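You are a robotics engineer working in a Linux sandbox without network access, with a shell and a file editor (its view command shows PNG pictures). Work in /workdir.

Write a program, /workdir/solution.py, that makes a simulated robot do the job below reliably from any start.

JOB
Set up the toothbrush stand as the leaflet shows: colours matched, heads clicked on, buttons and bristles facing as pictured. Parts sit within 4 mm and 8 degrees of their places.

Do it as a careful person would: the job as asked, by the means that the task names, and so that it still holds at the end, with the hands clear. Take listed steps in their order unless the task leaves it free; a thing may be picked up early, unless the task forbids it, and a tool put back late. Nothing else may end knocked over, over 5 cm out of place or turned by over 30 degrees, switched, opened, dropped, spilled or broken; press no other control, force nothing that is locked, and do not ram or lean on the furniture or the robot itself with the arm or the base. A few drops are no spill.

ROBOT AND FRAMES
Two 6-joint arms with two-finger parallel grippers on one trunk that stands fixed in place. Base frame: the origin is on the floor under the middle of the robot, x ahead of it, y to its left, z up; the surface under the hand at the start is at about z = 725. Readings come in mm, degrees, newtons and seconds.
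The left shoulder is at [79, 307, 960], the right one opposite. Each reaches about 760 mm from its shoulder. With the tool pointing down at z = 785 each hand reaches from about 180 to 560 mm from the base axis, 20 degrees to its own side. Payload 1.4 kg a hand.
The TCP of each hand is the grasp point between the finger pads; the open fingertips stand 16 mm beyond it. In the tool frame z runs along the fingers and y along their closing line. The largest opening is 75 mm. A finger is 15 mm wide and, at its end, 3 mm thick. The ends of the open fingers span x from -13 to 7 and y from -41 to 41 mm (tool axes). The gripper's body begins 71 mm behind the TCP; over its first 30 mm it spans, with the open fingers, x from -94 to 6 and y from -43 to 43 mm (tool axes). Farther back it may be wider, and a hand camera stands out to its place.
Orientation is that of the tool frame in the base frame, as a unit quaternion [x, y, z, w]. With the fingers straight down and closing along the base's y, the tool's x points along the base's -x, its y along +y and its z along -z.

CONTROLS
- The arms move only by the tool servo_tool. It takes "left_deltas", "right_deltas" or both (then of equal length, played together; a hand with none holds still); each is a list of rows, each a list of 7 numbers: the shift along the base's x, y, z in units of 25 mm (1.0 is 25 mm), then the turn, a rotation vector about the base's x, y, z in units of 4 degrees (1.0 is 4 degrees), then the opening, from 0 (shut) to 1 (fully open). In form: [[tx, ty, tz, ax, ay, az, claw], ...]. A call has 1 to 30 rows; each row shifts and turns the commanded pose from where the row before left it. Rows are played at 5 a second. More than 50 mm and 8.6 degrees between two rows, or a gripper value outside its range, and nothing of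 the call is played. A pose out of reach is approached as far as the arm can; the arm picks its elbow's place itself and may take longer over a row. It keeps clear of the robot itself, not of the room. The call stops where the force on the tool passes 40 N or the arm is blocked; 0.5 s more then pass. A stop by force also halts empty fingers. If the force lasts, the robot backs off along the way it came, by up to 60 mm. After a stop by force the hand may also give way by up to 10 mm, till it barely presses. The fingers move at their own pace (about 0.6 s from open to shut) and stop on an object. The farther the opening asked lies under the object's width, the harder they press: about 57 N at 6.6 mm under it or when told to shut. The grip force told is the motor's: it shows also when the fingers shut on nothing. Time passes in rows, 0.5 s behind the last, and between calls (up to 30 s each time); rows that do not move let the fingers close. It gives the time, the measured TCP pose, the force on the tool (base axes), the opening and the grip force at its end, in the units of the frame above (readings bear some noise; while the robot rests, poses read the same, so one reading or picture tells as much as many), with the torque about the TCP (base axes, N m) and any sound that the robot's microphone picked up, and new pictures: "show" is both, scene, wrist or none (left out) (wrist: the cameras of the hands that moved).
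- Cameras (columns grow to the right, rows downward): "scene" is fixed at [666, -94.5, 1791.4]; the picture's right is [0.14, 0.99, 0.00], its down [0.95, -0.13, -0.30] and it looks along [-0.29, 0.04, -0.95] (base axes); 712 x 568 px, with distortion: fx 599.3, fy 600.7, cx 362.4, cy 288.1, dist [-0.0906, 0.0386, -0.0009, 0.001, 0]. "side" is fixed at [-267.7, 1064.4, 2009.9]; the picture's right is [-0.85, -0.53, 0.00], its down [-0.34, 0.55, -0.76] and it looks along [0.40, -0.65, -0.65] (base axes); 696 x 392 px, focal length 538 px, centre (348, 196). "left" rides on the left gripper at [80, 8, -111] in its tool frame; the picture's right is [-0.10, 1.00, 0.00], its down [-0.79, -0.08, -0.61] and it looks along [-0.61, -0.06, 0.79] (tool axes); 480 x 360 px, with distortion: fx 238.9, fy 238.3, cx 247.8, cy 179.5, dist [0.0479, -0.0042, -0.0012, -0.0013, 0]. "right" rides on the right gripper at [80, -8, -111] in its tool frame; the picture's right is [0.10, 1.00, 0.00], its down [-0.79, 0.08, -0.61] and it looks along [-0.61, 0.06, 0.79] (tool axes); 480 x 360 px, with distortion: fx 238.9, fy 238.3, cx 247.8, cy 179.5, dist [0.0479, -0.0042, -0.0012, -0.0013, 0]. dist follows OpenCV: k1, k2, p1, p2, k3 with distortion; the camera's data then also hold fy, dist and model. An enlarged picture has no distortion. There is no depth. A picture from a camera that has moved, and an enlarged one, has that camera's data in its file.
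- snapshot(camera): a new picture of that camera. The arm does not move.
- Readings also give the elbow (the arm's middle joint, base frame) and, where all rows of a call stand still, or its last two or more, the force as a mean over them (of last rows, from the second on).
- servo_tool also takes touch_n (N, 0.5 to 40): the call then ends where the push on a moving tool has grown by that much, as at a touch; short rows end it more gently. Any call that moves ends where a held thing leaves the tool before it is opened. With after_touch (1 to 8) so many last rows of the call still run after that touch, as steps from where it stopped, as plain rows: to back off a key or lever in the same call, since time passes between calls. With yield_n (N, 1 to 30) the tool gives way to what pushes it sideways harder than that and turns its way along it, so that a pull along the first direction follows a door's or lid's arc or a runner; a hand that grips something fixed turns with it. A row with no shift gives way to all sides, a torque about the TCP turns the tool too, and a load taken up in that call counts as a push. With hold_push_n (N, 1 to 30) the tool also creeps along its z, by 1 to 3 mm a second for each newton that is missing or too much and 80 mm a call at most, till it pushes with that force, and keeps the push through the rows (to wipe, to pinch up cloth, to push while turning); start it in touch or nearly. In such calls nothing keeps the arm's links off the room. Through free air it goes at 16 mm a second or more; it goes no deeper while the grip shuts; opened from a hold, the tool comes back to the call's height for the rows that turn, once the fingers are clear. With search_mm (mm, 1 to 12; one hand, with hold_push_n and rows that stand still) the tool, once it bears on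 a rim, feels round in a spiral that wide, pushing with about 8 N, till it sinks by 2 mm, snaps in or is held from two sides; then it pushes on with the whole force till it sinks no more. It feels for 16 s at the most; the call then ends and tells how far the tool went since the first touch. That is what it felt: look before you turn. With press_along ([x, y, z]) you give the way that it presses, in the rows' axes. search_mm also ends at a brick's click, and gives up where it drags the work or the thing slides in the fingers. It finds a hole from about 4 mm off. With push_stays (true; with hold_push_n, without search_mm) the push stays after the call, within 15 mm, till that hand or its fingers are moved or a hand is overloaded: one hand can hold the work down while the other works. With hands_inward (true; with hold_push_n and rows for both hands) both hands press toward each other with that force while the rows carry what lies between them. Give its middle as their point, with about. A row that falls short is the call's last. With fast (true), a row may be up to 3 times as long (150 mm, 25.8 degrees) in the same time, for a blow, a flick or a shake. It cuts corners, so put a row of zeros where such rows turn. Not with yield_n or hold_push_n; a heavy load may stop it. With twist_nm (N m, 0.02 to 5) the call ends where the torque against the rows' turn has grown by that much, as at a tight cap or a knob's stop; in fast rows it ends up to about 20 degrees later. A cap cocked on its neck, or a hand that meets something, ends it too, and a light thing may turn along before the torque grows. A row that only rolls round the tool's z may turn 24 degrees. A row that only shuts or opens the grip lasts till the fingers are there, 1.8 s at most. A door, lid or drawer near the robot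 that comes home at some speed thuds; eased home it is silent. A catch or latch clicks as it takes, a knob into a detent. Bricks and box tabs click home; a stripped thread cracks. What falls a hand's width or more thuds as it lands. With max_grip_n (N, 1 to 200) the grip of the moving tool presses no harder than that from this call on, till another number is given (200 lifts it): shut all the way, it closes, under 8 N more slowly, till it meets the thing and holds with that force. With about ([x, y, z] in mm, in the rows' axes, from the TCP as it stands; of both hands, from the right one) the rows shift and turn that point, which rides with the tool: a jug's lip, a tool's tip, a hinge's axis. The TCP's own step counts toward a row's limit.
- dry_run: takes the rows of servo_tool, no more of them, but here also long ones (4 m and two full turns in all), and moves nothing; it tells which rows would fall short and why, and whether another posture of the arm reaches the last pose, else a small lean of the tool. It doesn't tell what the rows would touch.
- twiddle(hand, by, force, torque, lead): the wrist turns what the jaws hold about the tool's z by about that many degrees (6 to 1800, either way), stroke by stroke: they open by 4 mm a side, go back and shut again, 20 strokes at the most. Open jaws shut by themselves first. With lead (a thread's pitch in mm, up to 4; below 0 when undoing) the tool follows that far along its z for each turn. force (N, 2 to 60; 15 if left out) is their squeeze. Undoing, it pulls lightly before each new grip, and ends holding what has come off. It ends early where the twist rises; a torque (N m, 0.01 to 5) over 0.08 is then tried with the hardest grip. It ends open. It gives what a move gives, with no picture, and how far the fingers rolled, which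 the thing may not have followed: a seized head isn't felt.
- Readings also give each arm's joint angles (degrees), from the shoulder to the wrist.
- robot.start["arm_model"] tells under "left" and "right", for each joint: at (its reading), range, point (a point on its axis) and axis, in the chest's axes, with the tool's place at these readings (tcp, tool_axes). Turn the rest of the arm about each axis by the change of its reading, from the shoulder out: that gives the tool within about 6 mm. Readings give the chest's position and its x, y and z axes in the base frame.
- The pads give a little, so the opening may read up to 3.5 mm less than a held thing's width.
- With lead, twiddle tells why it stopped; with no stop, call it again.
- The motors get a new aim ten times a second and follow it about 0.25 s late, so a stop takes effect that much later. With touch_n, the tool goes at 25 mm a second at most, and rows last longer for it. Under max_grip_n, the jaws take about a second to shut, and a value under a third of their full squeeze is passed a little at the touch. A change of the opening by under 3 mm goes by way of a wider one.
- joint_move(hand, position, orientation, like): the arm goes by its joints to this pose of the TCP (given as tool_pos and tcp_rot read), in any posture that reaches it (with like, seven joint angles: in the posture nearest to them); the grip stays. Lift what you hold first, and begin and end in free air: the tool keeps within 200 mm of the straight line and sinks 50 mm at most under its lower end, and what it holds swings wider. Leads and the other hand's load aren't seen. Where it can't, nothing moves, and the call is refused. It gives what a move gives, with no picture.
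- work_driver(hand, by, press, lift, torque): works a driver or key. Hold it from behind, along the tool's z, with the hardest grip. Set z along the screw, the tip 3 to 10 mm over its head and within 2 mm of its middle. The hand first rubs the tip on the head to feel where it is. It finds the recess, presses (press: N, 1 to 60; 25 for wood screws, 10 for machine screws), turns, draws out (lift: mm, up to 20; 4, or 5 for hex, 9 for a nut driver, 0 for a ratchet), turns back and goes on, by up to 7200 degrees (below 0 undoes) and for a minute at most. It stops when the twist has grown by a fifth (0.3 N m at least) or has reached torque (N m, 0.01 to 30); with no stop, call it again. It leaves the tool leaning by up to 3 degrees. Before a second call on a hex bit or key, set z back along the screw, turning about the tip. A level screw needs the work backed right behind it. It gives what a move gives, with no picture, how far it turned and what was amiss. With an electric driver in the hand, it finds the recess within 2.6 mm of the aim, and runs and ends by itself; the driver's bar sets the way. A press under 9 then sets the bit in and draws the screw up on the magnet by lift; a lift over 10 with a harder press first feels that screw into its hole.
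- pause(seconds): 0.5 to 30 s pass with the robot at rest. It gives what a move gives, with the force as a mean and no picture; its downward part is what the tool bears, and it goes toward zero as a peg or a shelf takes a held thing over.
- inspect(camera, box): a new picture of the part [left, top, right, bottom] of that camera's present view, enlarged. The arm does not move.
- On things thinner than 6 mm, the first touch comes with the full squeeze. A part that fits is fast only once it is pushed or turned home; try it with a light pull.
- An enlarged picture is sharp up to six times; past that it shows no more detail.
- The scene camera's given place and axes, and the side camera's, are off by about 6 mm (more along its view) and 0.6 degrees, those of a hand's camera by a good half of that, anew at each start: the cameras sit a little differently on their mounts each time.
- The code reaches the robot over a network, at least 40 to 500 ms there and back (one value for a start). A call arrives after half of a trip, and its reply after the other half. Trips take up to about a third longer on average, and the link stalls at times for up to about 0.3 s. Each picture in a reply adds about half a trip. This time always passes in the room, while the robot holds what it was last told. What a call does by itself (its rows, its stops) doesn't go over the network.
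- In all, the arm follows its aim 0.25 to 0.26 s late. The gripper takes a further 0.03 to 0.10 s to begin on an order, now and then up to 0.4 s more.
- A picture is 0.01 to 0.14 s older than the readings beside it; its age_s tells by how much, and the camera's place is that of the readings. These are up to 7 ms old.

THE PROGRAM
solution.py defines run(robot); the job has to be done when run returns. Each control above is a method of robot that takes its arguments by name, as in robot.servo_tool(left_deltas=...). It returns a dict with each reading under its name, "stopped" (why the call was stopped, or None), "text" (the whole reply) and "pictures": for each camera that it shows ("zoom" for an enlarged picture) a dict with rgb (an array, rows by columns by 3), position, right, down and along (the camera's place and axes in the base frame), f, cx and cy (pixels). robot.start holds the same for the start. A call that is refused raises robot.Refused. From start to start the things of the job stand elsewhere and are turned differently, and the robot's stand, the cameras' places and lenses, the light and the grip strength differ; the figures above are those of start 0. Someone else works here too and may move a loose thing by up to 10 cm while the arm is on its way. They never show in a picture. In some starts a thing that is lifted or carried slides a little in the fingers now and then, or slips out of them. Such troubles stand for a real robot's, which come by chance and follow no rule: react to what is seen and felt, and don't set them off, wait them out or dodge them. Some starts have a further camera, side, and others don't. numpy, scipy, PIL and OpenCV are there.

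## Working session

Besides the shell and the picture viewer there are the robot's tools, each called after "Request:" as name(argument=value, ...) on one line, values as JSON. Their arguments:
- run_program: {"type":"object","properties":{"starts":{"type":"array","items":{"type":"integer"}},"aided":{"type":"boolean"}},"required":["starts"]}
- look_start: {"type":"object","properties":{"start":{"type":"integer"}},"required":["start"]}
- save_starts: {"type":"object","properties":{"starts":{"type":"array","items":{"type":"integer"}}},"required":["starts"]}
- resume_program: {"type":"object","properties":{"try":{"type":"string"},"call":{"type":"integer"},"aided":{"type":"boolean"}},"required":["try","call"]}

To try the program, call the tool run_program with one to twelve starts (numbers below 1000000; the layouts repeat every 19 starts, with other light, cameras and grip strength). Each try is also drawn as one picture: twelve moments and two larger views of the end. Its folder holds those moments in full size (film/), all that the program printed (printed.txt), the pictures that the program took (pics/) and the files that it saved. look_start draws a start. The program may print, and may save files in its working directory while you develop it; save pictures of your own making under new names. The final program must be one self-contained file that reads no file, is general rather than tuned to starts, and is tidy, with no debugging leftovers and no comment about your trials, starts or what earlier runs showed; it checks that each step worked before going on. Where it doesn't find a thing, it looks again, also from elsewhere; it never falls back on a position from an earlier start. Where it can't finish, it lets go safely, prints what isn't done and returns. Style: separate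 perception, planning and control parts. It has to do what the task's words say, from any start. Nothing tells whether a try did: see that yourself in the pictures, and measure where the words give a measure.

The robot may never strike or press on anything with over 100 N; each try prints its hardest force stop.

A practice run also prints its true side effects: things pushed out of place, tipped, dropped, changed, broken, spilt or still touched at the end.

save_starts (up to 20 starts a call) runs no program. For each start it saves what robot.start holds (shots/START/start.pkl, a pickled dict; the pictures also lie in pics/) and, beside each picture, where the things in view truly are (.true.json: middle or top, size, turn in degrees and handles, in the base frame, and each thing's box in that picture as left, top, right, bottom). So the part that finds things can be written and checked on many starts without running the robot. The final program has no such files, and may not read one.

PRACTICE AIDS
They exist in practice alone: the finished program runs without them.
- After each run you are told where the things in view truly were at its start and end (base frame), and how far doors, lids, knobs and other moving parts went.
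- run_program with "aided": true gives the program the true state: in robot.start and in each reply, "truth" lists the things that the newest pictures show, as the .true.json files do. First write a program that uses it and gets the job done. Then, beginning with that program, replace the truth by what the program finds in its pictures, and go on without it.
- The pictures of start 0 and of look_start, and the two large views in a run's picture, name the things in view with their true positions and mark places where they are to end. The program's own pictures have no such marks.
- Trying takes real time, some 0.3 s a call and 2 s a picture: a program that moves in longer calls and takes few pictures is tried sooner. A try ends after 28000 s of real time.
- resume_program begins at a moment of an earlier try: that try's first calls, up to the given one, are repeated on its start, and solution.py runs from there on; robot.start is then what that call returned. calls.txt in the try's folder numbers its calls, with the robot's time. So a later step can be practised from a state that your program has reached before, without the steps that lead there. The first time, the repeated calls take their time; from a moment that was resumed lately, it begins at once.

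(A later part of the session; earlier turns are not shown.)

View /workdir/tmp/a.png

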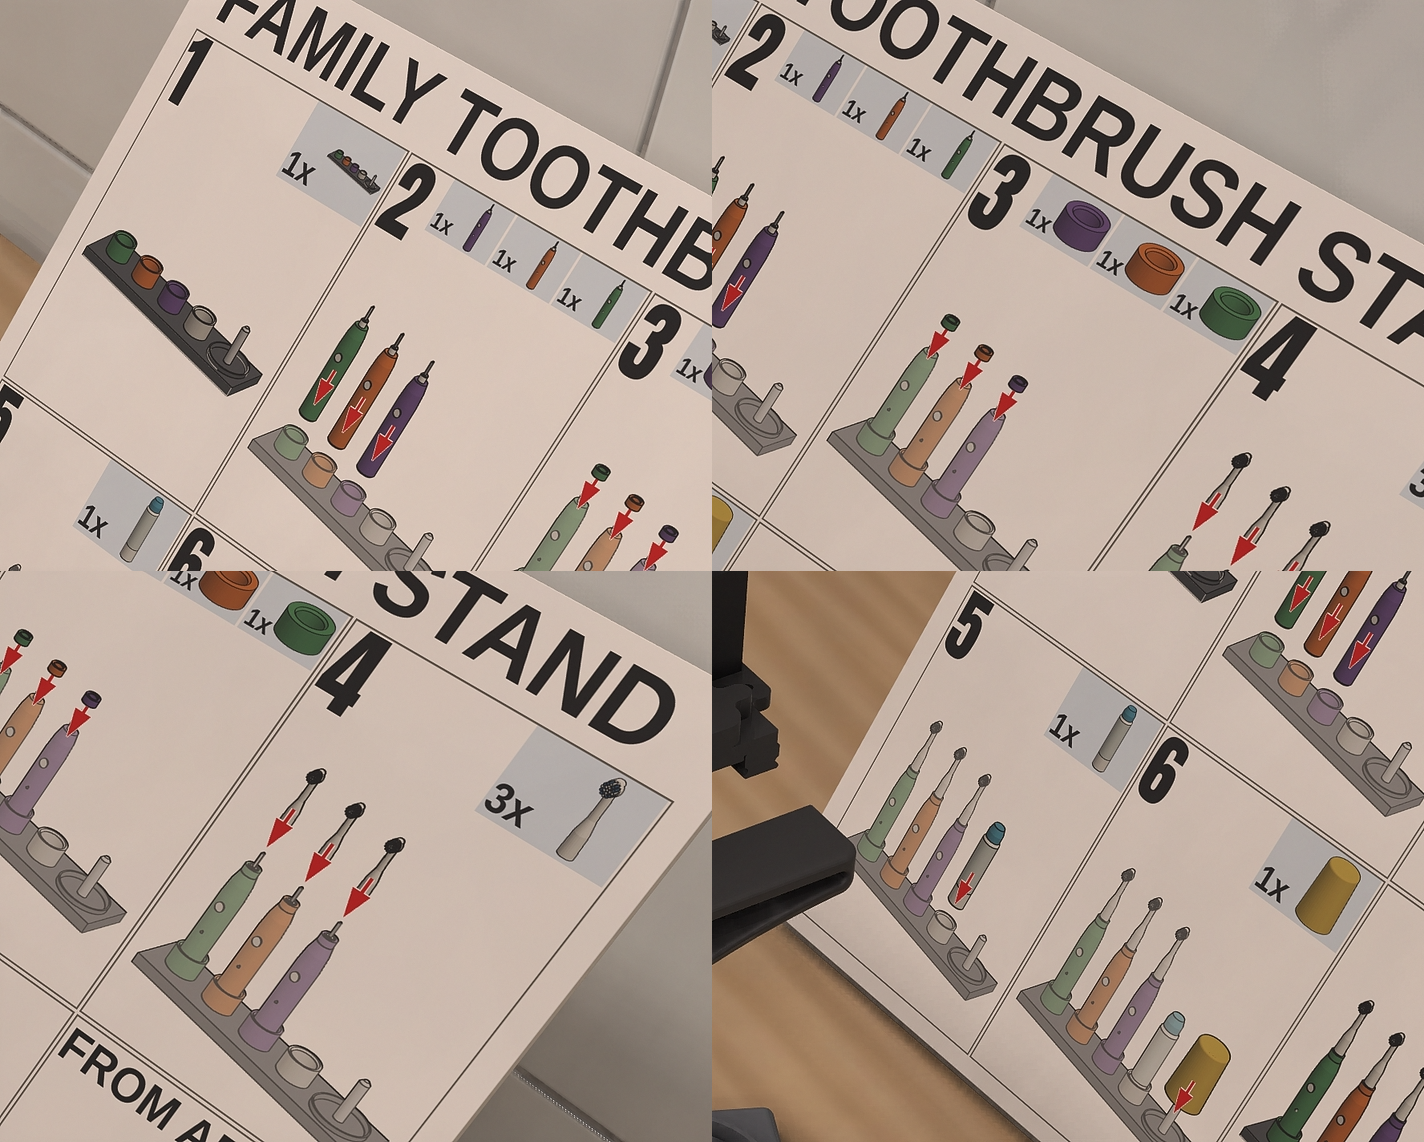

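View /workdir/tmp/b.png

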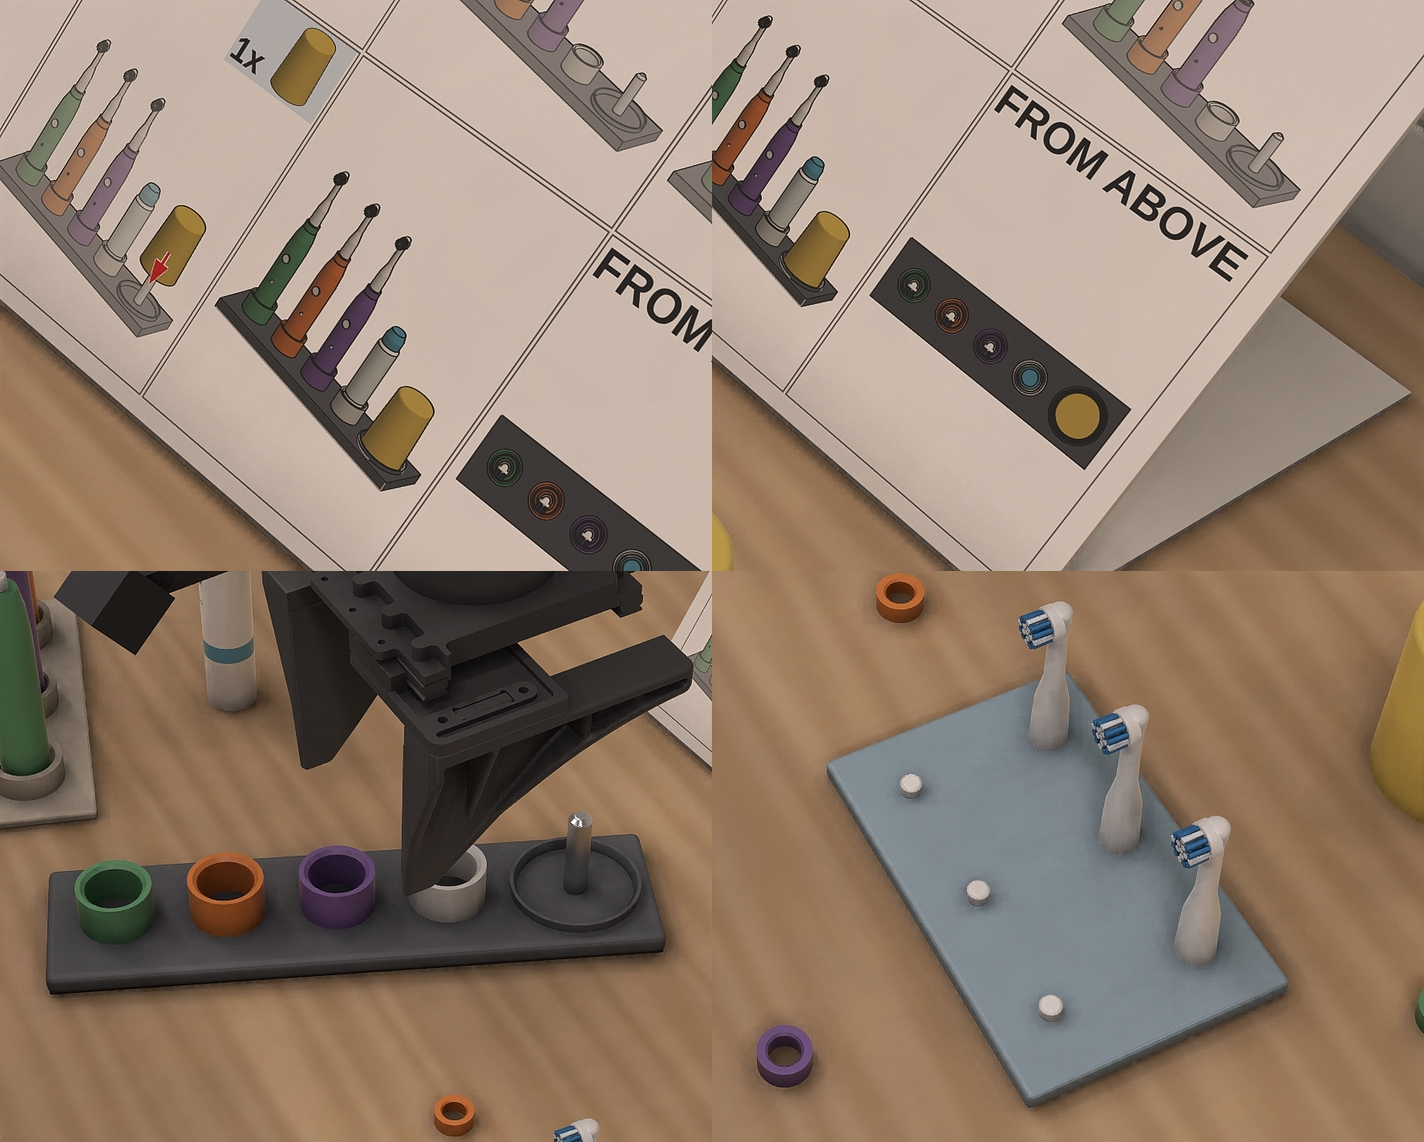

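```bash
cd /workdir; cat > tmp/kin0.py <<'E'
import pickle, numpy as np
from scipy.spatial.transform import Rotation as Ro
np.set_printoptions(precision=2,suppress=True,linewidth=200)
S=[pickle.load(open(f'shots/{s}/start.pkl','rb')) for s in range(19)]
def fk(m,q):
    T=np.eye(4)
    pts=[];axs=[]
    for p,a,q0,qi in zip(m['point'],m['axis'],m['at'],q):
        p=np.array(p);a=np.array(a)
        pts.append(T[:3,:3]@p+T[:3,3]);axs.append(T[:3,:3]@a)
        R=Ro.from_rotvec(a*np.radians(qi-q0)).as_matrix()
        E=np.eye(4);E[:3,:3]=R;E[:3,3]=p-R@p
        T=T@E
    return T[:3,:3]@m['tcp']+T[:3,3], T[:3,:3]@np.array(m['tool_axes']).T, np.array(pts), np.array(axs)
for h in ('left','right'):
    for s in (0,1,5):
        p,R,pts,axs=fk(S[s]['arm_model'][h],[0,0,0,90,0,90,0])
        print(h,s,p,R.round(4).tolist()); print(np.hstack([pts,axs*1000]))
    for s in range(19):
        d=S[s]
        p,R,_,_=fk(S[0]['arm_model'][h],d['arm_model'][h]['at'])
        print(s,p-np.array(d['arm_model'][h]['tcp']), p+[0,0,960]-d[h+'_tool_pos'], np.array(d['arm_model'][h]['at'])-d[h+'_joint angles'],d['chest axes'][0], d['chest axes'][2])
E
python3 tmp/kin0.py; python3 -c "import cv2,scipy,numpy;print(cv2.__version__,scipy.__version__,numpy.__version__)"; python3 -c "import matplotlib" ; python3 -c "import numba"; which gcc cc
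```

```text
left 0 [565.35 299.94 279.89] [[-0.0002, 0.0001, 1.0], [-0.0, 1.0, -0.0001], [-1.0, 0.0, -0.0001]]
[[   60.     300.     -40.9      0.       0.   -1000.  ]
 [   80.02   299.95     0.       0.09  1000.01     0.  ]
 [   80.02   299.95     0.       0.       0.       0.  ]
 [   79.97   299.99   263.99     0.09  1000.01     0.  ]
 [  325.03   299.91   324.       0.09  1000.01     0.  ]
 [  399.11   299.94   363.5      0.09     0.04   999.96]
 [  434.34   299.94   323.99 -1000.01     0.1      0.13]]
left 1 [565.28 300.05 279.95] [[-0.0001, -0.0002, 1.0], [0.0001, 1.0, 0.0002], [-1.0, -0.0, -0.0001]]
[[   60.     300.     -40.9      0.       0.   -1000.  ]
 [   79.95   299.97     0.      -0.08  1000.       0.  ]
 [   79.95   299.97     0.       0.       0.       0.  ]
 [   80.04   299.96   263.99    -0.08  1000.       0.  ]
 [  325.04   300.01   323.99    -0.08  1000.       0.  ]
 [  399.05   300.07   363.49     0.09     0.    1000.01]
 [  434.34   300.04   323.93 -1000.02    -0.15     0.09]]
left 5 [565.35 300.06 280.05] [[0.0001, -0.0001, 1.0], [-0.0001, 1.0, 0.0001], [-1.0, -0.0001, 0.0001]]
[[   60.     300.     -40.9      0.       0.   -1000.  ]
 [   80.03   299.97    -0.      -0.03  1000.02     0.  ]
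 [   80.03   299.97    -0.       0.       0.       0.  ]
 [   79.99   300.03   263.97    -0.03  1000.02     0.  ]
 [  325.04   299.98   324.04    -0.03  1000.02     0.  ]
 [  399.09   300.     363.5     -0.1      0.05   999.97]
 [  434.35   300.01   324.   -1000.02    -0.06    -0.09]]
0 [0. 0. 0.] [-0.1  0.2 -0.1] [-0.05 -0.05  0.    0.04 -0.04 -0.04 -0.04] [1.0, -0.0004, 0.0] [0.0, 0.0, 1.0]
1 [-0.14 -0.08 -0.04] [-0.04 -0.18 -0.04] [ 0.01  0.03  0.    0.03 -0.02  0.04 -0.01] [1.0, -0.0004, 0.0] [0.0, 0.0, 1.0]
2 [-0.15  0.01  0.02] [-0.15  0.01 -0.08] [-0.02 -0.05  0.    0.05 -0.01  0.04 -0.04] [1.0, -0.0004, 0.0] [0.0, 0.0, 1.0]
3 [-0.15 -0.04 -0.01] [-0.15  0.26 -0.11] [-0.04  0.04  0.   -0.03  0.04  0.02  0.  ] [1.0, -0.0004, 0.0] [0.0, 0.0, 1.0]
4 [-0.12 -0.06  0.03] [-0.22 -0.06 -0.07] [ 0.03  0.04  0.   -0.04  0.04 -0.04  0.03] [1.0, 0.0, 0.0] [0.0, 0.0, 1.0]
5 [-0.1  -0.09 -0.04] [-0.2   0.01 -0.24] [ 0.03  0.02  0.   -0.03  0.01  0.03 -0.01] [1.0, -0.0004, 0.0] [0.0, 0.0, 1.0]
6 [-0.07 -0.03 -0.05] [-0.17 -0.13 -0.15] [-0.03  0.01  0.   -0.01 -0.03 -0.05  0.02] [1.0, -0.0004, 0.0] [0.0, 0.0, 1.0]
7 [-0.04 -0.08  0.01] [-0.14  0.32  0.21] [-0.04 -0.04  0.   -0.03 -0.02 -0.03  0.04] [1.0, -0.0004, 0.0] [0.0, 0.0, 1.0]
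8 [-0.12 -0.05  0.  ] [-0.02  0.05  0.  ] [-0.01 -0.02  0.    0.03  0.02 -0.03 -0.02] [1.0, -0.0004, 0.0] [0.0, 0.0, 1.0]
9 [-0.11 -0.01 -0.05] [0.09 0.09 0.15] [ 0.01  0.03  0.   -0.04  0.03 -0.02  0.  ] [1.0, -0.0004, 0.0] [0.0, 0.0, 1.0]
10 [-0.11 -0.01 -0.03] [-0.11 -0.01  0.27] [ 0.03  0.04  0.    0.05 -0.04 -0.03  0.05] [1.0, -0.0004, 0.0] [0.0, 0.0, 1.0]
11 [-0.07 -0.02  0.04] [-0.27  0.08  0.04] [ 0.01 -0.05  0.    0.01  0.01 -0.05  0.02] [1.0, -0.0004, 0.0] [0.0, 0.0, 1.0]
12 [-0.1  -0.07  0.05] [-0.2   0.13 -0.15] [ 0.04  0.02  0.   -0.03 -0.05  0.02  0.01] [1.0, -0.0004, 0.0] [0.0, 0.0, 1.0]
13 [-0.12  0.03 -0.03] [-0.32  0.23 -0.03] [ 0.01  0.05  0.   -0.02  0.04  0.02  0.05] [1.0, -0.0004, 0.0] [0.0, 0.0, 1.0]
14 [-0.16 -0.06 -0.01] [ 0.04  0.04 -0.01] [0.04 0.02 0.   0.04 0.01 0.   0.  ] [1.0, -0.0004, 0.0] [0.0, 0.0, 1.0]
15 [-0.16 -0.01 -0.03] [-0.26  0.09 -0.13] [-0.01  0.05  0.   -0.02  0.04 -0.04 -0.03] [1.0, -0.0004, 0.0] [0.0, 0.0, 1.0]
16 [-0.17 -0.05 -0.01] [-0.17  0.15 -0.21] [ 0.03  0.01  0.    0.01 -0.04 -0.01  0.01] [1.0, -0.0004, 0.0] [0.0, 0.0, 1.0]
17 [-0.11 -0.02  0.  ] [-0.41 -0.02  0.  ] [ 0.03  0.    0.   -0.04  0.    0.02  0.  ] [1.0, -0.0004, 0.0] [0.0, 0.0, 1.0]
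18 [-0.1  -0.07 -0.06] [-0.2   0.03 -0.16] [ 0.01 -0.04  0.    0.   -0.02 -0.01  0.01] [1.0, -0.0004, 0.0] [0.0, 0.0, 1.0]
right 0 [ 565.29 -300.03  279.95] [[-0.0001, -0.0001, 1.0], [0.0, 1.0, 0.0001], [-1.0, 0.0001, -0.0001]]
[[   60.    -300.     -40.9      0.       0.    1000.  ]
 [   79.96  -299.98     0.      -0.06  1000.02     0.  ]
 [   79.96  -299.98     0.       0.       0.       0.  ]
 [   80.06  -299.98   264.01    -0.06  1000.02     0.  ]
 [  325.01  -299.99   324.01    -0.06  1000.02     0.  ]
 [  398.99  -300.     363.53    -0.08    -0.   -1000.04]
 [  434.31  -300.01   324.03  1000.02     0.06    -0.06]]
right 1 [ 565.3  -300.07  280.04] [[0.0, 0.0, 1.0], [-0.0, 1.0, -0.0], [-1.0, -0.0, -0.0]]
[[   60.    -300.     -40.9      0.       0.    1000.  ]
 [   80.    -299.93     0.       0.03   999.98     0.  ]
 [   80.    -299.93     0.       0.       0.       0.  ]
 [   80.01  -299.95   264.03     0.03   999.98     0.  ]
 [  324.98  -300.04   324.01     0.03   999.98     0.  ]
 [  398.95  -300.04   363.48    -0.07     0.   -1000.  ]
 [  434.28  -300.04   324.     999.97    -0.04    -0.04]]
right 5 [ 565.32 -300.02  279.99] [[0.0, -0.0, 1.0], [-0.0, 1.0, 0.0], [-1.0, -0.0, 0.0]]
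[[   60.    -300.     -40.9      0.       0.    1000.  ]
 [   80.01  -299.93    -0.       0.07  1000.       0.  ]
 [   80.01  -299.93     0.       0.       0.       0.  ]
 [   80.01  -300.02   264.02     0.07  1000.      -0.  ]
 [  325.03  -300.01   324.02     0.07  1000.       0.  ]
 [  399.06  -300.04   363.51    -0.02     0.   -1000.01]
 [  434.33  -300.03   323.94  1000.01     0.01     0.02]]
0 [0. 0. 0.] [0.2 0.  0. ] [ 0.02 -0.03  0.   -0.03 -0.02 -0.02  0.02] [1.0, -0.0004, 0.0] [0.0, 0.0, 1.0]
1 [-0.07 -0.01  0.04] [ 0.13 -0.11 -0.06] [-0.01  0.04  0.    0.   -0.02 -0.02  0.03] [1.0, -0.0004, 0.0] [0.0, 0.0, 1.0]
2 [-0.02 -0.1   0.02] [-0.02  0.1   0.02] [ 0.   -0.03  0.    0.04 -0.04  0.   -0.02] [1.0, -0.0004, 0.0] [0.0, 0.0, 1.0]
3 [ 0.01 -0.1   0.  ] [-0.19  0.1  -0.1 ] [-0.04  0.05  0.    0.02 -0.03 -0.02  0.02] [1.0, -0.0004, 0.0] [0.0, 0.0, 1.0]
4 [-0.03  0.01  0.03] [-0.03  0.11  0.03] [-0.04  0.02  0.   -0.01 -0.01  0.   -0.03] [1.0, 0.0, 0.0] [0.0, 0.0, 1.0]
5 [-0.08 -0.01 -0.03] [-0.08 -0.01 -0.03] [-0.03  0.04  0.    0.02 -0.02  0.05 -0.04] [1.0, -0.0004, 0.0] [0.0, 0.0, 1.0]
6 [0.01 0.   0.06] [0.21 0.2  0.06] [ 0.01 -0.03  0.    0.   -0.01  0.   -0.04] [1.0, -0.0004, 0.0] [0.0, 0.0, 1.0]
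7 [-0.09 -0.06 -0.  ] [-0.09  0.04 -0.  ] [0.   0.03 0.   0.01 0.01 0.   0.01] [1.0, -0.0004, 0.0] [0.0, 0.0, 1.0]
8 [-0.1  -0.06 -0.02] [-0.1  -0.06  0.08] [-0.02  0.04  0.    0.04 -0.02 -0.01  0.  ] [1.0, -0.0004, 0.0] [0.0, 0.0, 1.0]
9 [-0.09 -0.01  0.02] [0.41 0.09 0.12] [-0.04 -0.04  0.   -0.01  0.01 -0.01  0.04] [1.0, -0.0004, 0.0] [0.0, 0.0, 1.0]
10 [-0.07 -0.07 -0.04] [ 0.13 -0.07 -0.14] [-0.04  0.01  0.    0.03  0.    0.05  0.  ] [1.0, -0.0004, 0.0] [0.0, 0.0, 1.0]
11 [-0.11 -0.02 -0.04] [ 0.19  0.18 -0.04] [ 0.   -0.05  0.   -0.01  0.   -0.02 -0.02] [1.0, -0.0004, 0.0] [0.0, 0.0, 1.0]
12 [-0.02 -0.03 -0.02] [ 0.08  0.07 -0.02] [ 0.   -0.05  0.    0.02  0.03  0.02  0.04] [1.0, -0.0004, 0.0] [0.0, 0.0, 1.0]
13 [-0.13 -0.03  0.03] [-0.03  0.07  0.03] [ 0.02  0.02  0.   -0.02  0.01  0.    0.01] [1.0, -0.0004, 0.0] [0.0, 0.0, 1.0]
14 [-0.07 -0.07  0.04] [ 0.03 -0.07  0.04] [-0.04 -0.01  0.   -0.05  0.05 -0.01  0.03] [1.0, -0.0004, 0.0] [0.0, 0.0, 1.0]
15 [-0.11 -0.05  0.05] [-0.21  0.15 -0.15] [ 0.02  0.03  0.    0.03  0.03 -0.04  0.04] [1.0, -0.0004, 0.0] [0.0, 0.0, 1.0]
16 [-0.11  0.01 -0.03] [ 0.19  0.21 -0.23] [ 0.05  0.04  0.   -0.03  0.04 -0.03 -0.05] [1.0, -0.0004, 0.0] [0.0, 0.0, 1.0]
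17 [-0.1  -0.01 -0.03] [ 0.2  -0.11 -0.03] [-0.03  0.01  0.    0.    0.03  0.01  0.03] [1.0, -0.0004, 0.0] [0.0, 0.0, 1.0]
18 [-0.09 -0.01 -0.01] [0.01 0.19 0.09] [ 0.02  0.04  0.    0.03  0.    0.   -0.02] [1.0, -0.0004, 0.0] [0.0, 0.0, 1.0]
4.12.0 1.16.1 2.3.5Traceback (most recent call last):
  File "<string>", line 1, in <module>
    import matplotlib
ModuleNotFoundError: No module named 'matplotlib'
Traceback (most recent call last):
  File "<string>", line 1, in <module>
    import numba
ModuleNotFoundError: No module named 'numba'
which: no gcc in (/usr/local/sbin:/usr/local/bin:/usr/sbin:/usr/bin:/sbin:/bin)
which: no cc in (/usr/local/sbin:/usr/local/bin:/usr/sbin:/usr/bin:/sbin:/bin)
```

Request:
look_start(start=16)

```text
clock: 0.0
left_tool_pos: [318.0, 100.2, 944.8]
left_tcp_rot: [0.002, 1.0, -0.002, 0.0]
left_force: [0.2, 0.2, 0.6]
left_moment: [-0.02, -0.02, 0.0]
left_width: 74.9
left_gripper_force: 0.1
left_joint angles: [33.4, 20.0, 0.0, 89.0, 70.9, 89.9, 33.3]
left_elbow: [148.1, 240.8, 1207.4]
right_tool_pos: [327.0, -528.3, 945.1]
right_tcp_rot: [0.001, 1.0, -0.007, 0.0]
right_force: [1.2, -0.3, -0.4]
right_moment: [0.02, 0.01, 0.01]
right_width: 74.9
right_gripper_force: 0.1
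right_joint angles: [-36.0, 25.1, 0.0, 81.8, 72.6, 90.7, -35.8]
right_elbow: [166.5, -379.4, 1200.3]
chest position: [0.0, 0.1, 960.0]
chest axes: [[1.0, -0.0004, 0.0], [0.0004, 1.0, 0.0], [0.0, 0.0, 1.0]]
pictures: runs/003_start16/pics/000_scene.png, runs/003_start16/pics/000_right.png, runs/003_start16/pics/000_left.png, runs/003_start16/pics/000_side.png
```

View /workdir/runs/003_start16/pics/000_scene.png

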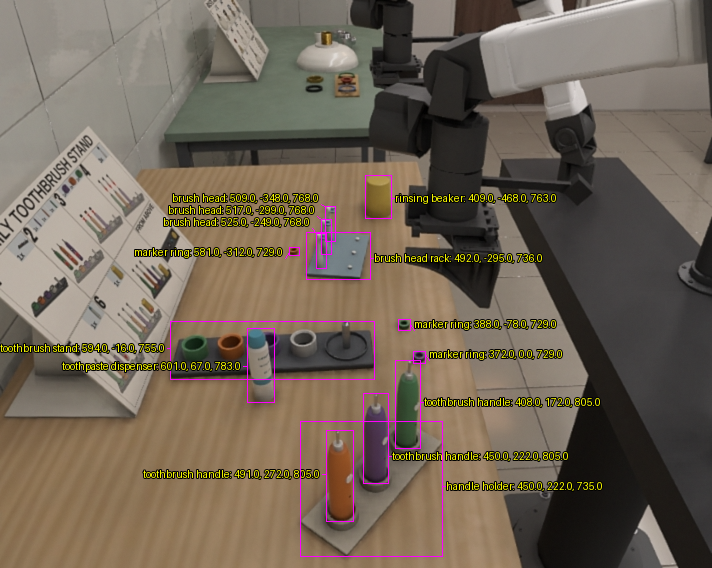

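View /workdir/runs/002_start10/film.png

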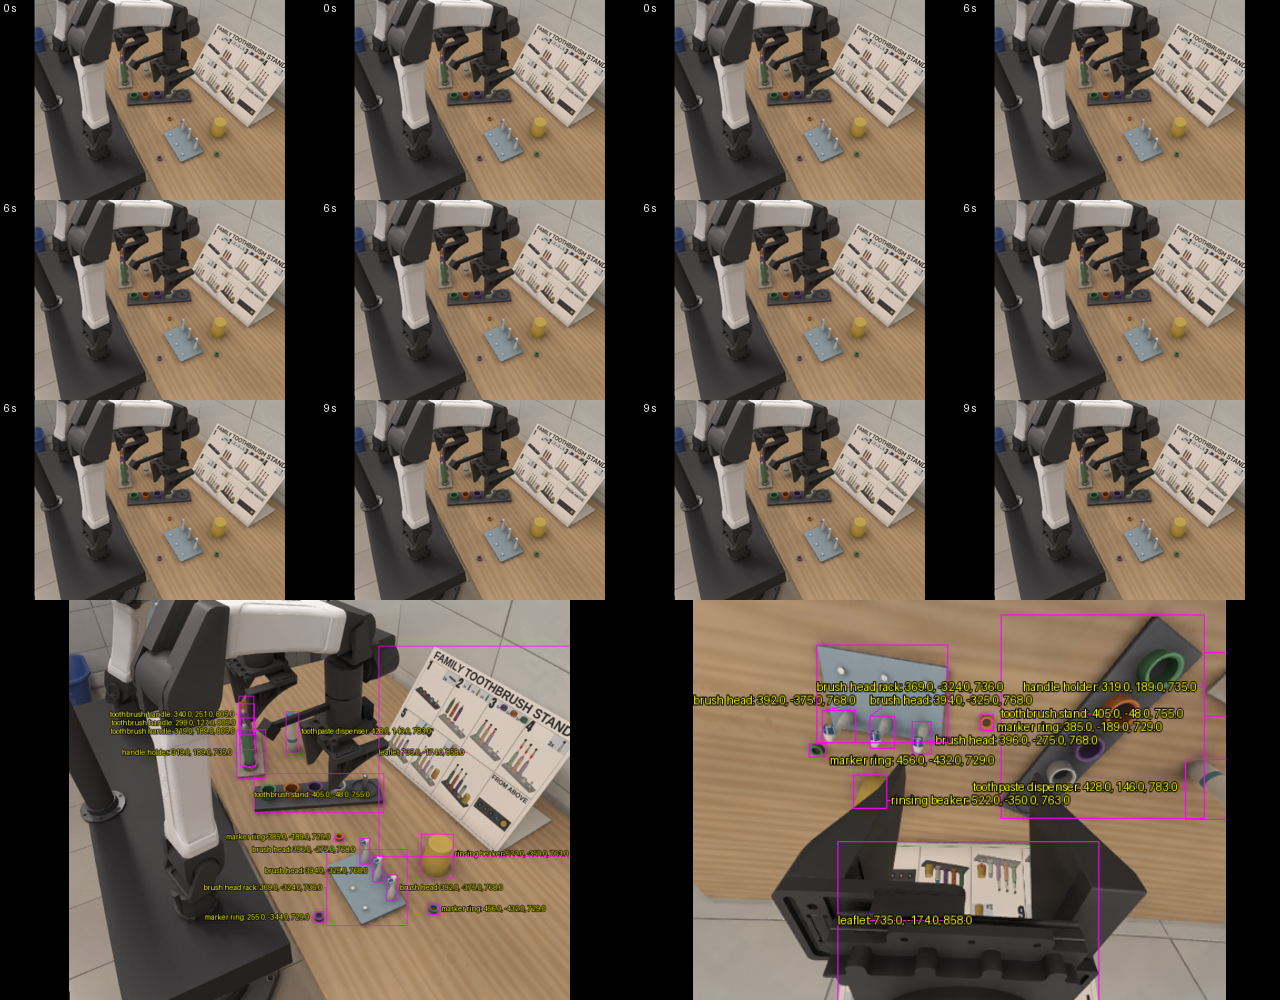

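```bash
cd /workdir; mkdir -p dev; cat > dev/kin.py <<'E'
import numpy as np
from scipy.spatial.transform import Rotation as Ro
BASE={'left':np.array([60.,300.,960.]),'right':np.array([60.,-300.,960.])}
L1=264.; L2=np.hypot(245,60); A2=np.arctan2(60,245); L3=74.; L4=166.3; OFF=44.
def Rx(a): c,s=np.cos(a),np.sin(a); return np.array([[1,0,0],[0,c,-s],[0,s,c]])
def Ry(a): c,s=np.cos(a),np.sin(a); return np.array([[c,0,s],[0,1,0],[-s,0,c]])
def Rz(a): c,s=np.cos(a),np.sin(a); return np.array([[c,-s,0],[s,c,0],[0,0,1]])
TOOL=np.array([[0,0,1.],[0,1,0],[-1,0,0]])
# q: yaw(+z), shoulder, elbow(0=forearm level at q2=0), pitch, wrist yaw(+z), roll(+x); radians
def from_read(h,j):
    s=-1 if h=='left' else 1
    return np.radians([s*j[0],j[1],j[3]-90,j[4],-s*(j[5]-90),s*j[6]])
def fk(h,q):
    R=Rz(q[0]); p=BASE[h]+R@[20,0,0]
    R=R@Ry(q[1]); p=p+R@[0,0,264]
    R=R@Ry(q[2]); p=p+R@[245,0,60]
    R=R@Ry(q[3]); p=p+R@[L3,0,0]
    R=R@Rz(q[4])@Rx(q[5]); p=p+R@[L4,0,-OFF]
    return p,R@TOOL
def ik(h,p,R):
    c=p-OFF*R[:,0]-L4*R[:,2]-BASE[h]
    q0=np.arctan2(c[1],c[0]); Rl=Rz(-q0)@R@TOOL.T
    a=Rl[:,0]; q4=np.arcsin(np.clip(a[1],-1,1)); phi=np.arctan2(-a[2],a[0])
    M=(Ry(phi)@Rz(q4)).T@Rl; q5=np.arctan2(M[2,1],M[1,1])
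    r=np.hypot(c[0],c[1])-20-L3*np.cos(phi); z=c[2]+L3*np.sin(phi)
    d=np.hypot(r,z)
    if d>L1+L2: return None
    el=np.arccos((L1**2+d*d-L2**2)/(2*L1*d))+np.arctan2(z,r)
    q1=np.pi/2-el
    e=np.array([r-L1*np.cos(el),z-L1*np.sin(el)])
    fa=A2-np.arctan2(e[1],e[0])
    return np.array([q0,q1,fa-q1,phi-fa,q4,q5])
def tool(az,tilt,roll=0):
    "tool leaning forward by tilt toward azimuth az (deg)"
    return Rz(np.radians(az))@Ry(np.radians(90-tilt))@Rx(np.radians(roll))@TOOL
if __name__=='__main__':
    import pickle
    np.set_printoptions(precision=2,suppress=True)
    for s in range(4):
        d=pickle.load(open(f'shots/{s}/start.pkl','rb'))
        for h in BASE:
            q=from_read(h,d[h+'_joint angles']); p,R=fk(h,q)
            print(p-d[h+'_tool_pos'],np.degrees((Ro.from_matrix(R)*Ro.from_quat(d[h+'_tcp_rot']).inv()).as_rotvec()),np.degrees(ik(h,p,R)-q))
    lo=np.radians([-148,-88,-88,-88,-88,-118]);hi=np.radians([148,118,85,88,88,118])
    for z in (735,770,800,850,890,930,980):
        row=[]
        for t in (0,10,20,30,40,50,60,70,80,90):
            ok=[r for r in range(50,800,5) if (lambda q:q is not None and (q>lo).all() and (q<hi).all() and q[2]>np.radians(-65))(ik('left',np.array([60.+r,300,z]),tool(0,t)))]
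            row.append(f'{t}:{ok[0]}-{ok[-1]}' if ok else '-')
        print(z,' '.join(row))
E
python3 dev/kin.py
cat > solution.py <<'E'
import sys, pickle, time, os
import numpy as np
def run(robot):
    print(os.getcwd(), os.path.exists('/workdir/dev/kin.py'), sys.version, [a for a in dir(robot) if not a.startswith('_')])
    log=[]
    def call(tag,rows,**k):
        t=time.time()
        r=robot.servo_tool(right_deltas=rows,**k)
        log.append((tag,rows,{a:b for a,b in r.items() if a!='pictures'}))
        print(tag,r['clock'],r['right_tool_pos'],r['right_tcp_rot'],r['right_joint angles'],r['right_force'],r['stopped'],list(r['pictures']),round(time.time()-t,2))
        return r
    Z=[0,0,0,0,0,0,1]
    r=call('zero',[Z]);print(r['text'])
    call('zero',[Z]*3)
    call('out',[[1,0,-1,0,0,0,1]]*4)
    call('zero',[Z]*3)
    call('zero',[Z]*3)
    for ax in range(3):
        for sg in (1,-1,-1,1):
            row=[0]*6+[1];row[ax]=sg*0.5
            call(f'big{ax}{sg:+d}',[row]*3+[Z]*2)
        call('zero',[Z]*3)
    for ax in range(3):
        for sg in (1,-1):
            for i in range(14):
                row=[0]*6+[1];row[ax]=sg*1/25
                call(f'small{ax}{sg:+d}',[row])
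    r=robot.dry_run(right_deltas=[[10,0,0,0,0,0,1]]);print(r)
    r=robot.pause(seconds=2);print(r['text'])
    pickle.dump(log,open('log.pkl','wb'))
E
```

```text
[ 0.04  0.04 -0.19] [ 0.03  0.14 -0.01] [-0. -0.  0. -0. -0.  0.]
[ 0.13 -0.15 -0.24] [-0.11  0.09  0.01] [ 0.  0. -0.  0. -0.  0.]
[ 0.11 -0.24  0.28] [-0.1  -0.07  0.01] [ 0.  0. -0.  0. -0.  0.]
[ 0.12 -0.04  0.1 ] [-0.03  0.01  0.13] [ 0. -0.  0. -0. -0.  0.]
[ 0.   -0.27 -0.11] [-0.05  0.   -0.01] [-0.  0. -0.  0. -0.  0.]
[0.06 0.16 0.04] [0.02 0.04 0.03] [ 0.  0.  0.  0. -0.  0.]
[-0.18  0.03  0.01] [ 0.04 -0.06  0.01] [-0. -0.  0. -0. -0. -0.]
[-0.2   0.25  0.2 ] [-0.03 -0.01  0.11] [-0. -0. -0.  0. -0. -0.]
735 0:60-485 10:105-530 20:145-570 30:190-615 40:225-650 50:255-685 60:340-715 70:430-730 80:515-740 90:590-740
770 0:50-485 10:85-525 20:130-570 30:180-610 40:225-650 50:265-685 60:305-715 70:405-740 80:495-750 90:575-750
800 0:50-480 10:50-525 20:90-565 30:150-610 40:210-650 50:260-685 60:295-715 70:370-740 80:475-755 90:565-760
850 0:50-470 10:50-510 20:50-555 30:65-600 40:115-640 50:210-680 60:280-715 70:315-740 80:415-760 90:525-765
890 0:50-455 10:50-500 20:50-545 30:50-590 40:95-630 50:140-675 60:185-710 70:300-740 80:335-760 90:480-770
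930 0:50-430 10:50-485 20:50-525 30:50-575 40:75-620 50:120-660 60:165-700 70:205-735 80:315-755 90:395-770
980 0:65-380 10:55-450 20:50-500 30:50-550 40:75-595 50:100-645 60:130-685 70:185-720 80:220-750 90:320-770
/workdir/dev/kin.py:28: RuntimeWarning: invalid value encountered in arccos
  el=np.arccos((L1**2+d*d-L2**2)/(2*L1*d))+np.arctan2(z,r)
```

Request:
run_program(starts=[0])

```text
start 0: the program ran to its end; ended at 127 s after 106 calls; force stops 0; side effects: none; picture: runs/004_start0/film.png
truly, at the start (base frame, mm): toothbrush stand middle [377.0, -76.0, 755.0], turned -78.0 degrees; toothbrush handle middle [374.0, 147.0, 805.0], turned -100.0 degrees; marker ring middle [328.0, -414.0, 729.0], turned -177.0 degrees; toothbrush handle middle [396.0, 275.0, 805.0], turned -100.0 degrees; marker ring middle [310.0, -317.0, 729.0], turned 138.0 degrees; toothbrush handle middle [385.0, 211.0, 805.0], turned -100.0 degrees; marker ring middle [590.0, -397.0, 729.0], turned -113.0 degrees; toothpaste dispenser middle [517.0, 175.0, 783.0], turned -85.0 degrees; rinsing beaker middle [508.0, 14.0, 763.0], turned -155.0 degrees; brush head middle [440.0, -320.0, 768.0], turned -90.0 degrees; brush head middle [440.0, -370.0, 768.0], turned -90.0 degrees; brush head middle [440.0, -420.0, 768.0], turned -90.0 degrees; handle holder middle [385.0, 211.0, 735.0], turned -100.0 degrees; brush head rack middle [415.0, -370.0, 736.0], turned -90.0 degrees
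truly, at the end (base frame, mm): toothbrush stand middle [377.0, -76.0, 755.0], turned -78.0 degrees; toothbrush handle middle [374.0, 147.0, 805.0], turned -100.0 degrees; marker ring middle [328.0, -414.0, 729.0], turned -177.0 degrees; toothbrush handle middle [396.0, 275.0, 805.0], turned -100.0 degrees; toothbrush handle middle [385.0, 211.0, 805.0], turned -100.0 degrees; marker ring middle [590.0, -397.0, 729.0], turned -113.0 degrees; toothpaste dispenser middle [517.0, 175.0, 783.0], turned -85.0 degrees; rinsing beaker middle [508.0, 14.0, 763.0], turned -155.0 degrees; brush head middle [440.0, -320.0, 768.0], turned -90.0 degrees; brush head middle [440.0, -370.0, 768.0], turned -90.0 degrees; brush head middle [440.0, -420.0, 768.0], turned -90.0 degrees; brush head rack middle [415.0, -370.0, 736.0], turned -90.0 degrees; handle holder middle [385.0, 211.0, 735.0], turned -100.0 degrees; leaflet middle [795.0, -64.0, 858.0], turned -96.0 degrees
6
small2-1 113.5 [409.9, -242.1, 926.0] [0.001, 1.0, 0.001, -0.005] [8.3, 29.3, 0.0, 80.0, 71.3, 89.8, 8.3] [-0.4, 0.8, 0.3] None [] 1.07
small2-1 114.6 [409.9, -242.1, 926.0] [0.001, 1.0, 0.001, -0.005] [8.3, 29.4, 0.0, 79.9, 71.3, 89.8, 8.3] [0.1, -0.5, -0.2] None [] 0.8
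small2-1 115.7 [410.5, -242.6, 924.6] [0.001, 1.0, 0.001, -0.004] [8.2, 29.4, 0.0, 80.2, 70.8, 89.8, 8.3] [-0.2, -0.4, 0.6] None [] 1.36
small2-1 116.7 [410.2, -242.1, 923.8] [0.001, 1.0, 0.001, -0.003] [8.3, 29.3, 0.0, 80.4, 70.7, 89.8, 8.3] [0.1, -0.4, -0.5] None [] 0.62
small2-1 117.8 [410.4, -242.3, 922.8] [0.001, 1.0, 0.001, -0.003] [8.2, 29.3, 0.0, 80.7, 70.4, 89.8, 8.3] [0.0, 0.1, 0.4] None [] 0.89
small2-1 118.8 [410.7, -242.2, 922.3] [0.001, 1.0, 0.001, -0.003] [8.3, 29.3, 0.0, 80.7, 70.2, 89.8, 8.3] [0.6, 0.1, 0.9] None [] 1.17
small2-1 119.9 [411.0, -241.9, 921.9] [0.0, 1.0, 0.002, -0.002] [8.3, 29.3, 0.0, 80.9, 70.0, 89.8, 8.3] [0.5, 0.3, -0.3] None [] 0.89
small2-1 121.0 [411.4, -241.8, 921.8] [0.0, 1.0, 0.002, -0.002] [8.3, 29.4, 0.0, 80.9, 69.9, 89.8, 8.3] [-0.2, 0.4, 0.1] None [] 0.91
small2-1 122.2 [410.5, -241.9, 919.7] [0.0, 1.0, 0.002, -0.003] [8.3, 29.3, 0.0, 81.3, 69.6, 89.8, 8.3] [-0.9, 0.6, 0.2] None [] 1.32
small2-1 123.2 [410.8, -242.1, 919.1] [0.001, 1.0, 0.002, -0.002] [8.2, 29.4, 0.0, 81.5, 69.4, 89.8, 8.3] [0.1, 0.1, -0.1] None [] 0.75
{'stopped': None, 'text': 'right hand would fall short: row 1 (row 1: joint 4 at its end (1 is at the shoulder); short by 161.0 mm and 0.0 degrees; no clear posture reaches the last pose from here)', 'right hand would fall short': 'row 1 (row 1: joint 4 at its end (1 is at the shoulder); short by 161.0 mm and 0.0 degrees; no clear posture reaches the last pose from here)', 'pictures': {}}
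clock: 126.4
left_tool_pos: [376.4, 446.3, 944.5]
left_tcp_rot: [-0.001, 1.0, 0.007, 0.003]
left_force: [-0.1, 0.8, -0.1]
left_mean force: [-0.08, 0.07, 0.05]
left_moment: [-0.06, 0.0, 0.04]
left_width: 75.1
left_gripper_force: 0.1
left_joint angles: [-21.8, 25.8, 0.0, 80.9, 72.8, 90.7, -21.7]
left_elbow: [187.2, 350.0, 1198.6]
right_tool_pos: [410.7, -241.8, 919.2]
right_tcp_rot: [0.0, 1.0, 0.002, -0.002]
right_force: [-0.4, 0.0, 1.3]
right_mean force: [0.09, -0.15, 0.29]
right_moment: [0.01, -0.02, 0.03]
right_width: 74.7
right_gripper_force: 0.0
right_joint angles: [8.3, 29.3, 0.0, 81.5, 69.4, 89.8, 8.3]
right_elbow: [209.4, -280.9, 1188.8]
chest position: [-0.1, -0.0, 960.2]
chest axes: [[1.0, 0.0, 0.0], [0.0, 1.0, 0.0], [0.0, 0.0, 1.0]]
```

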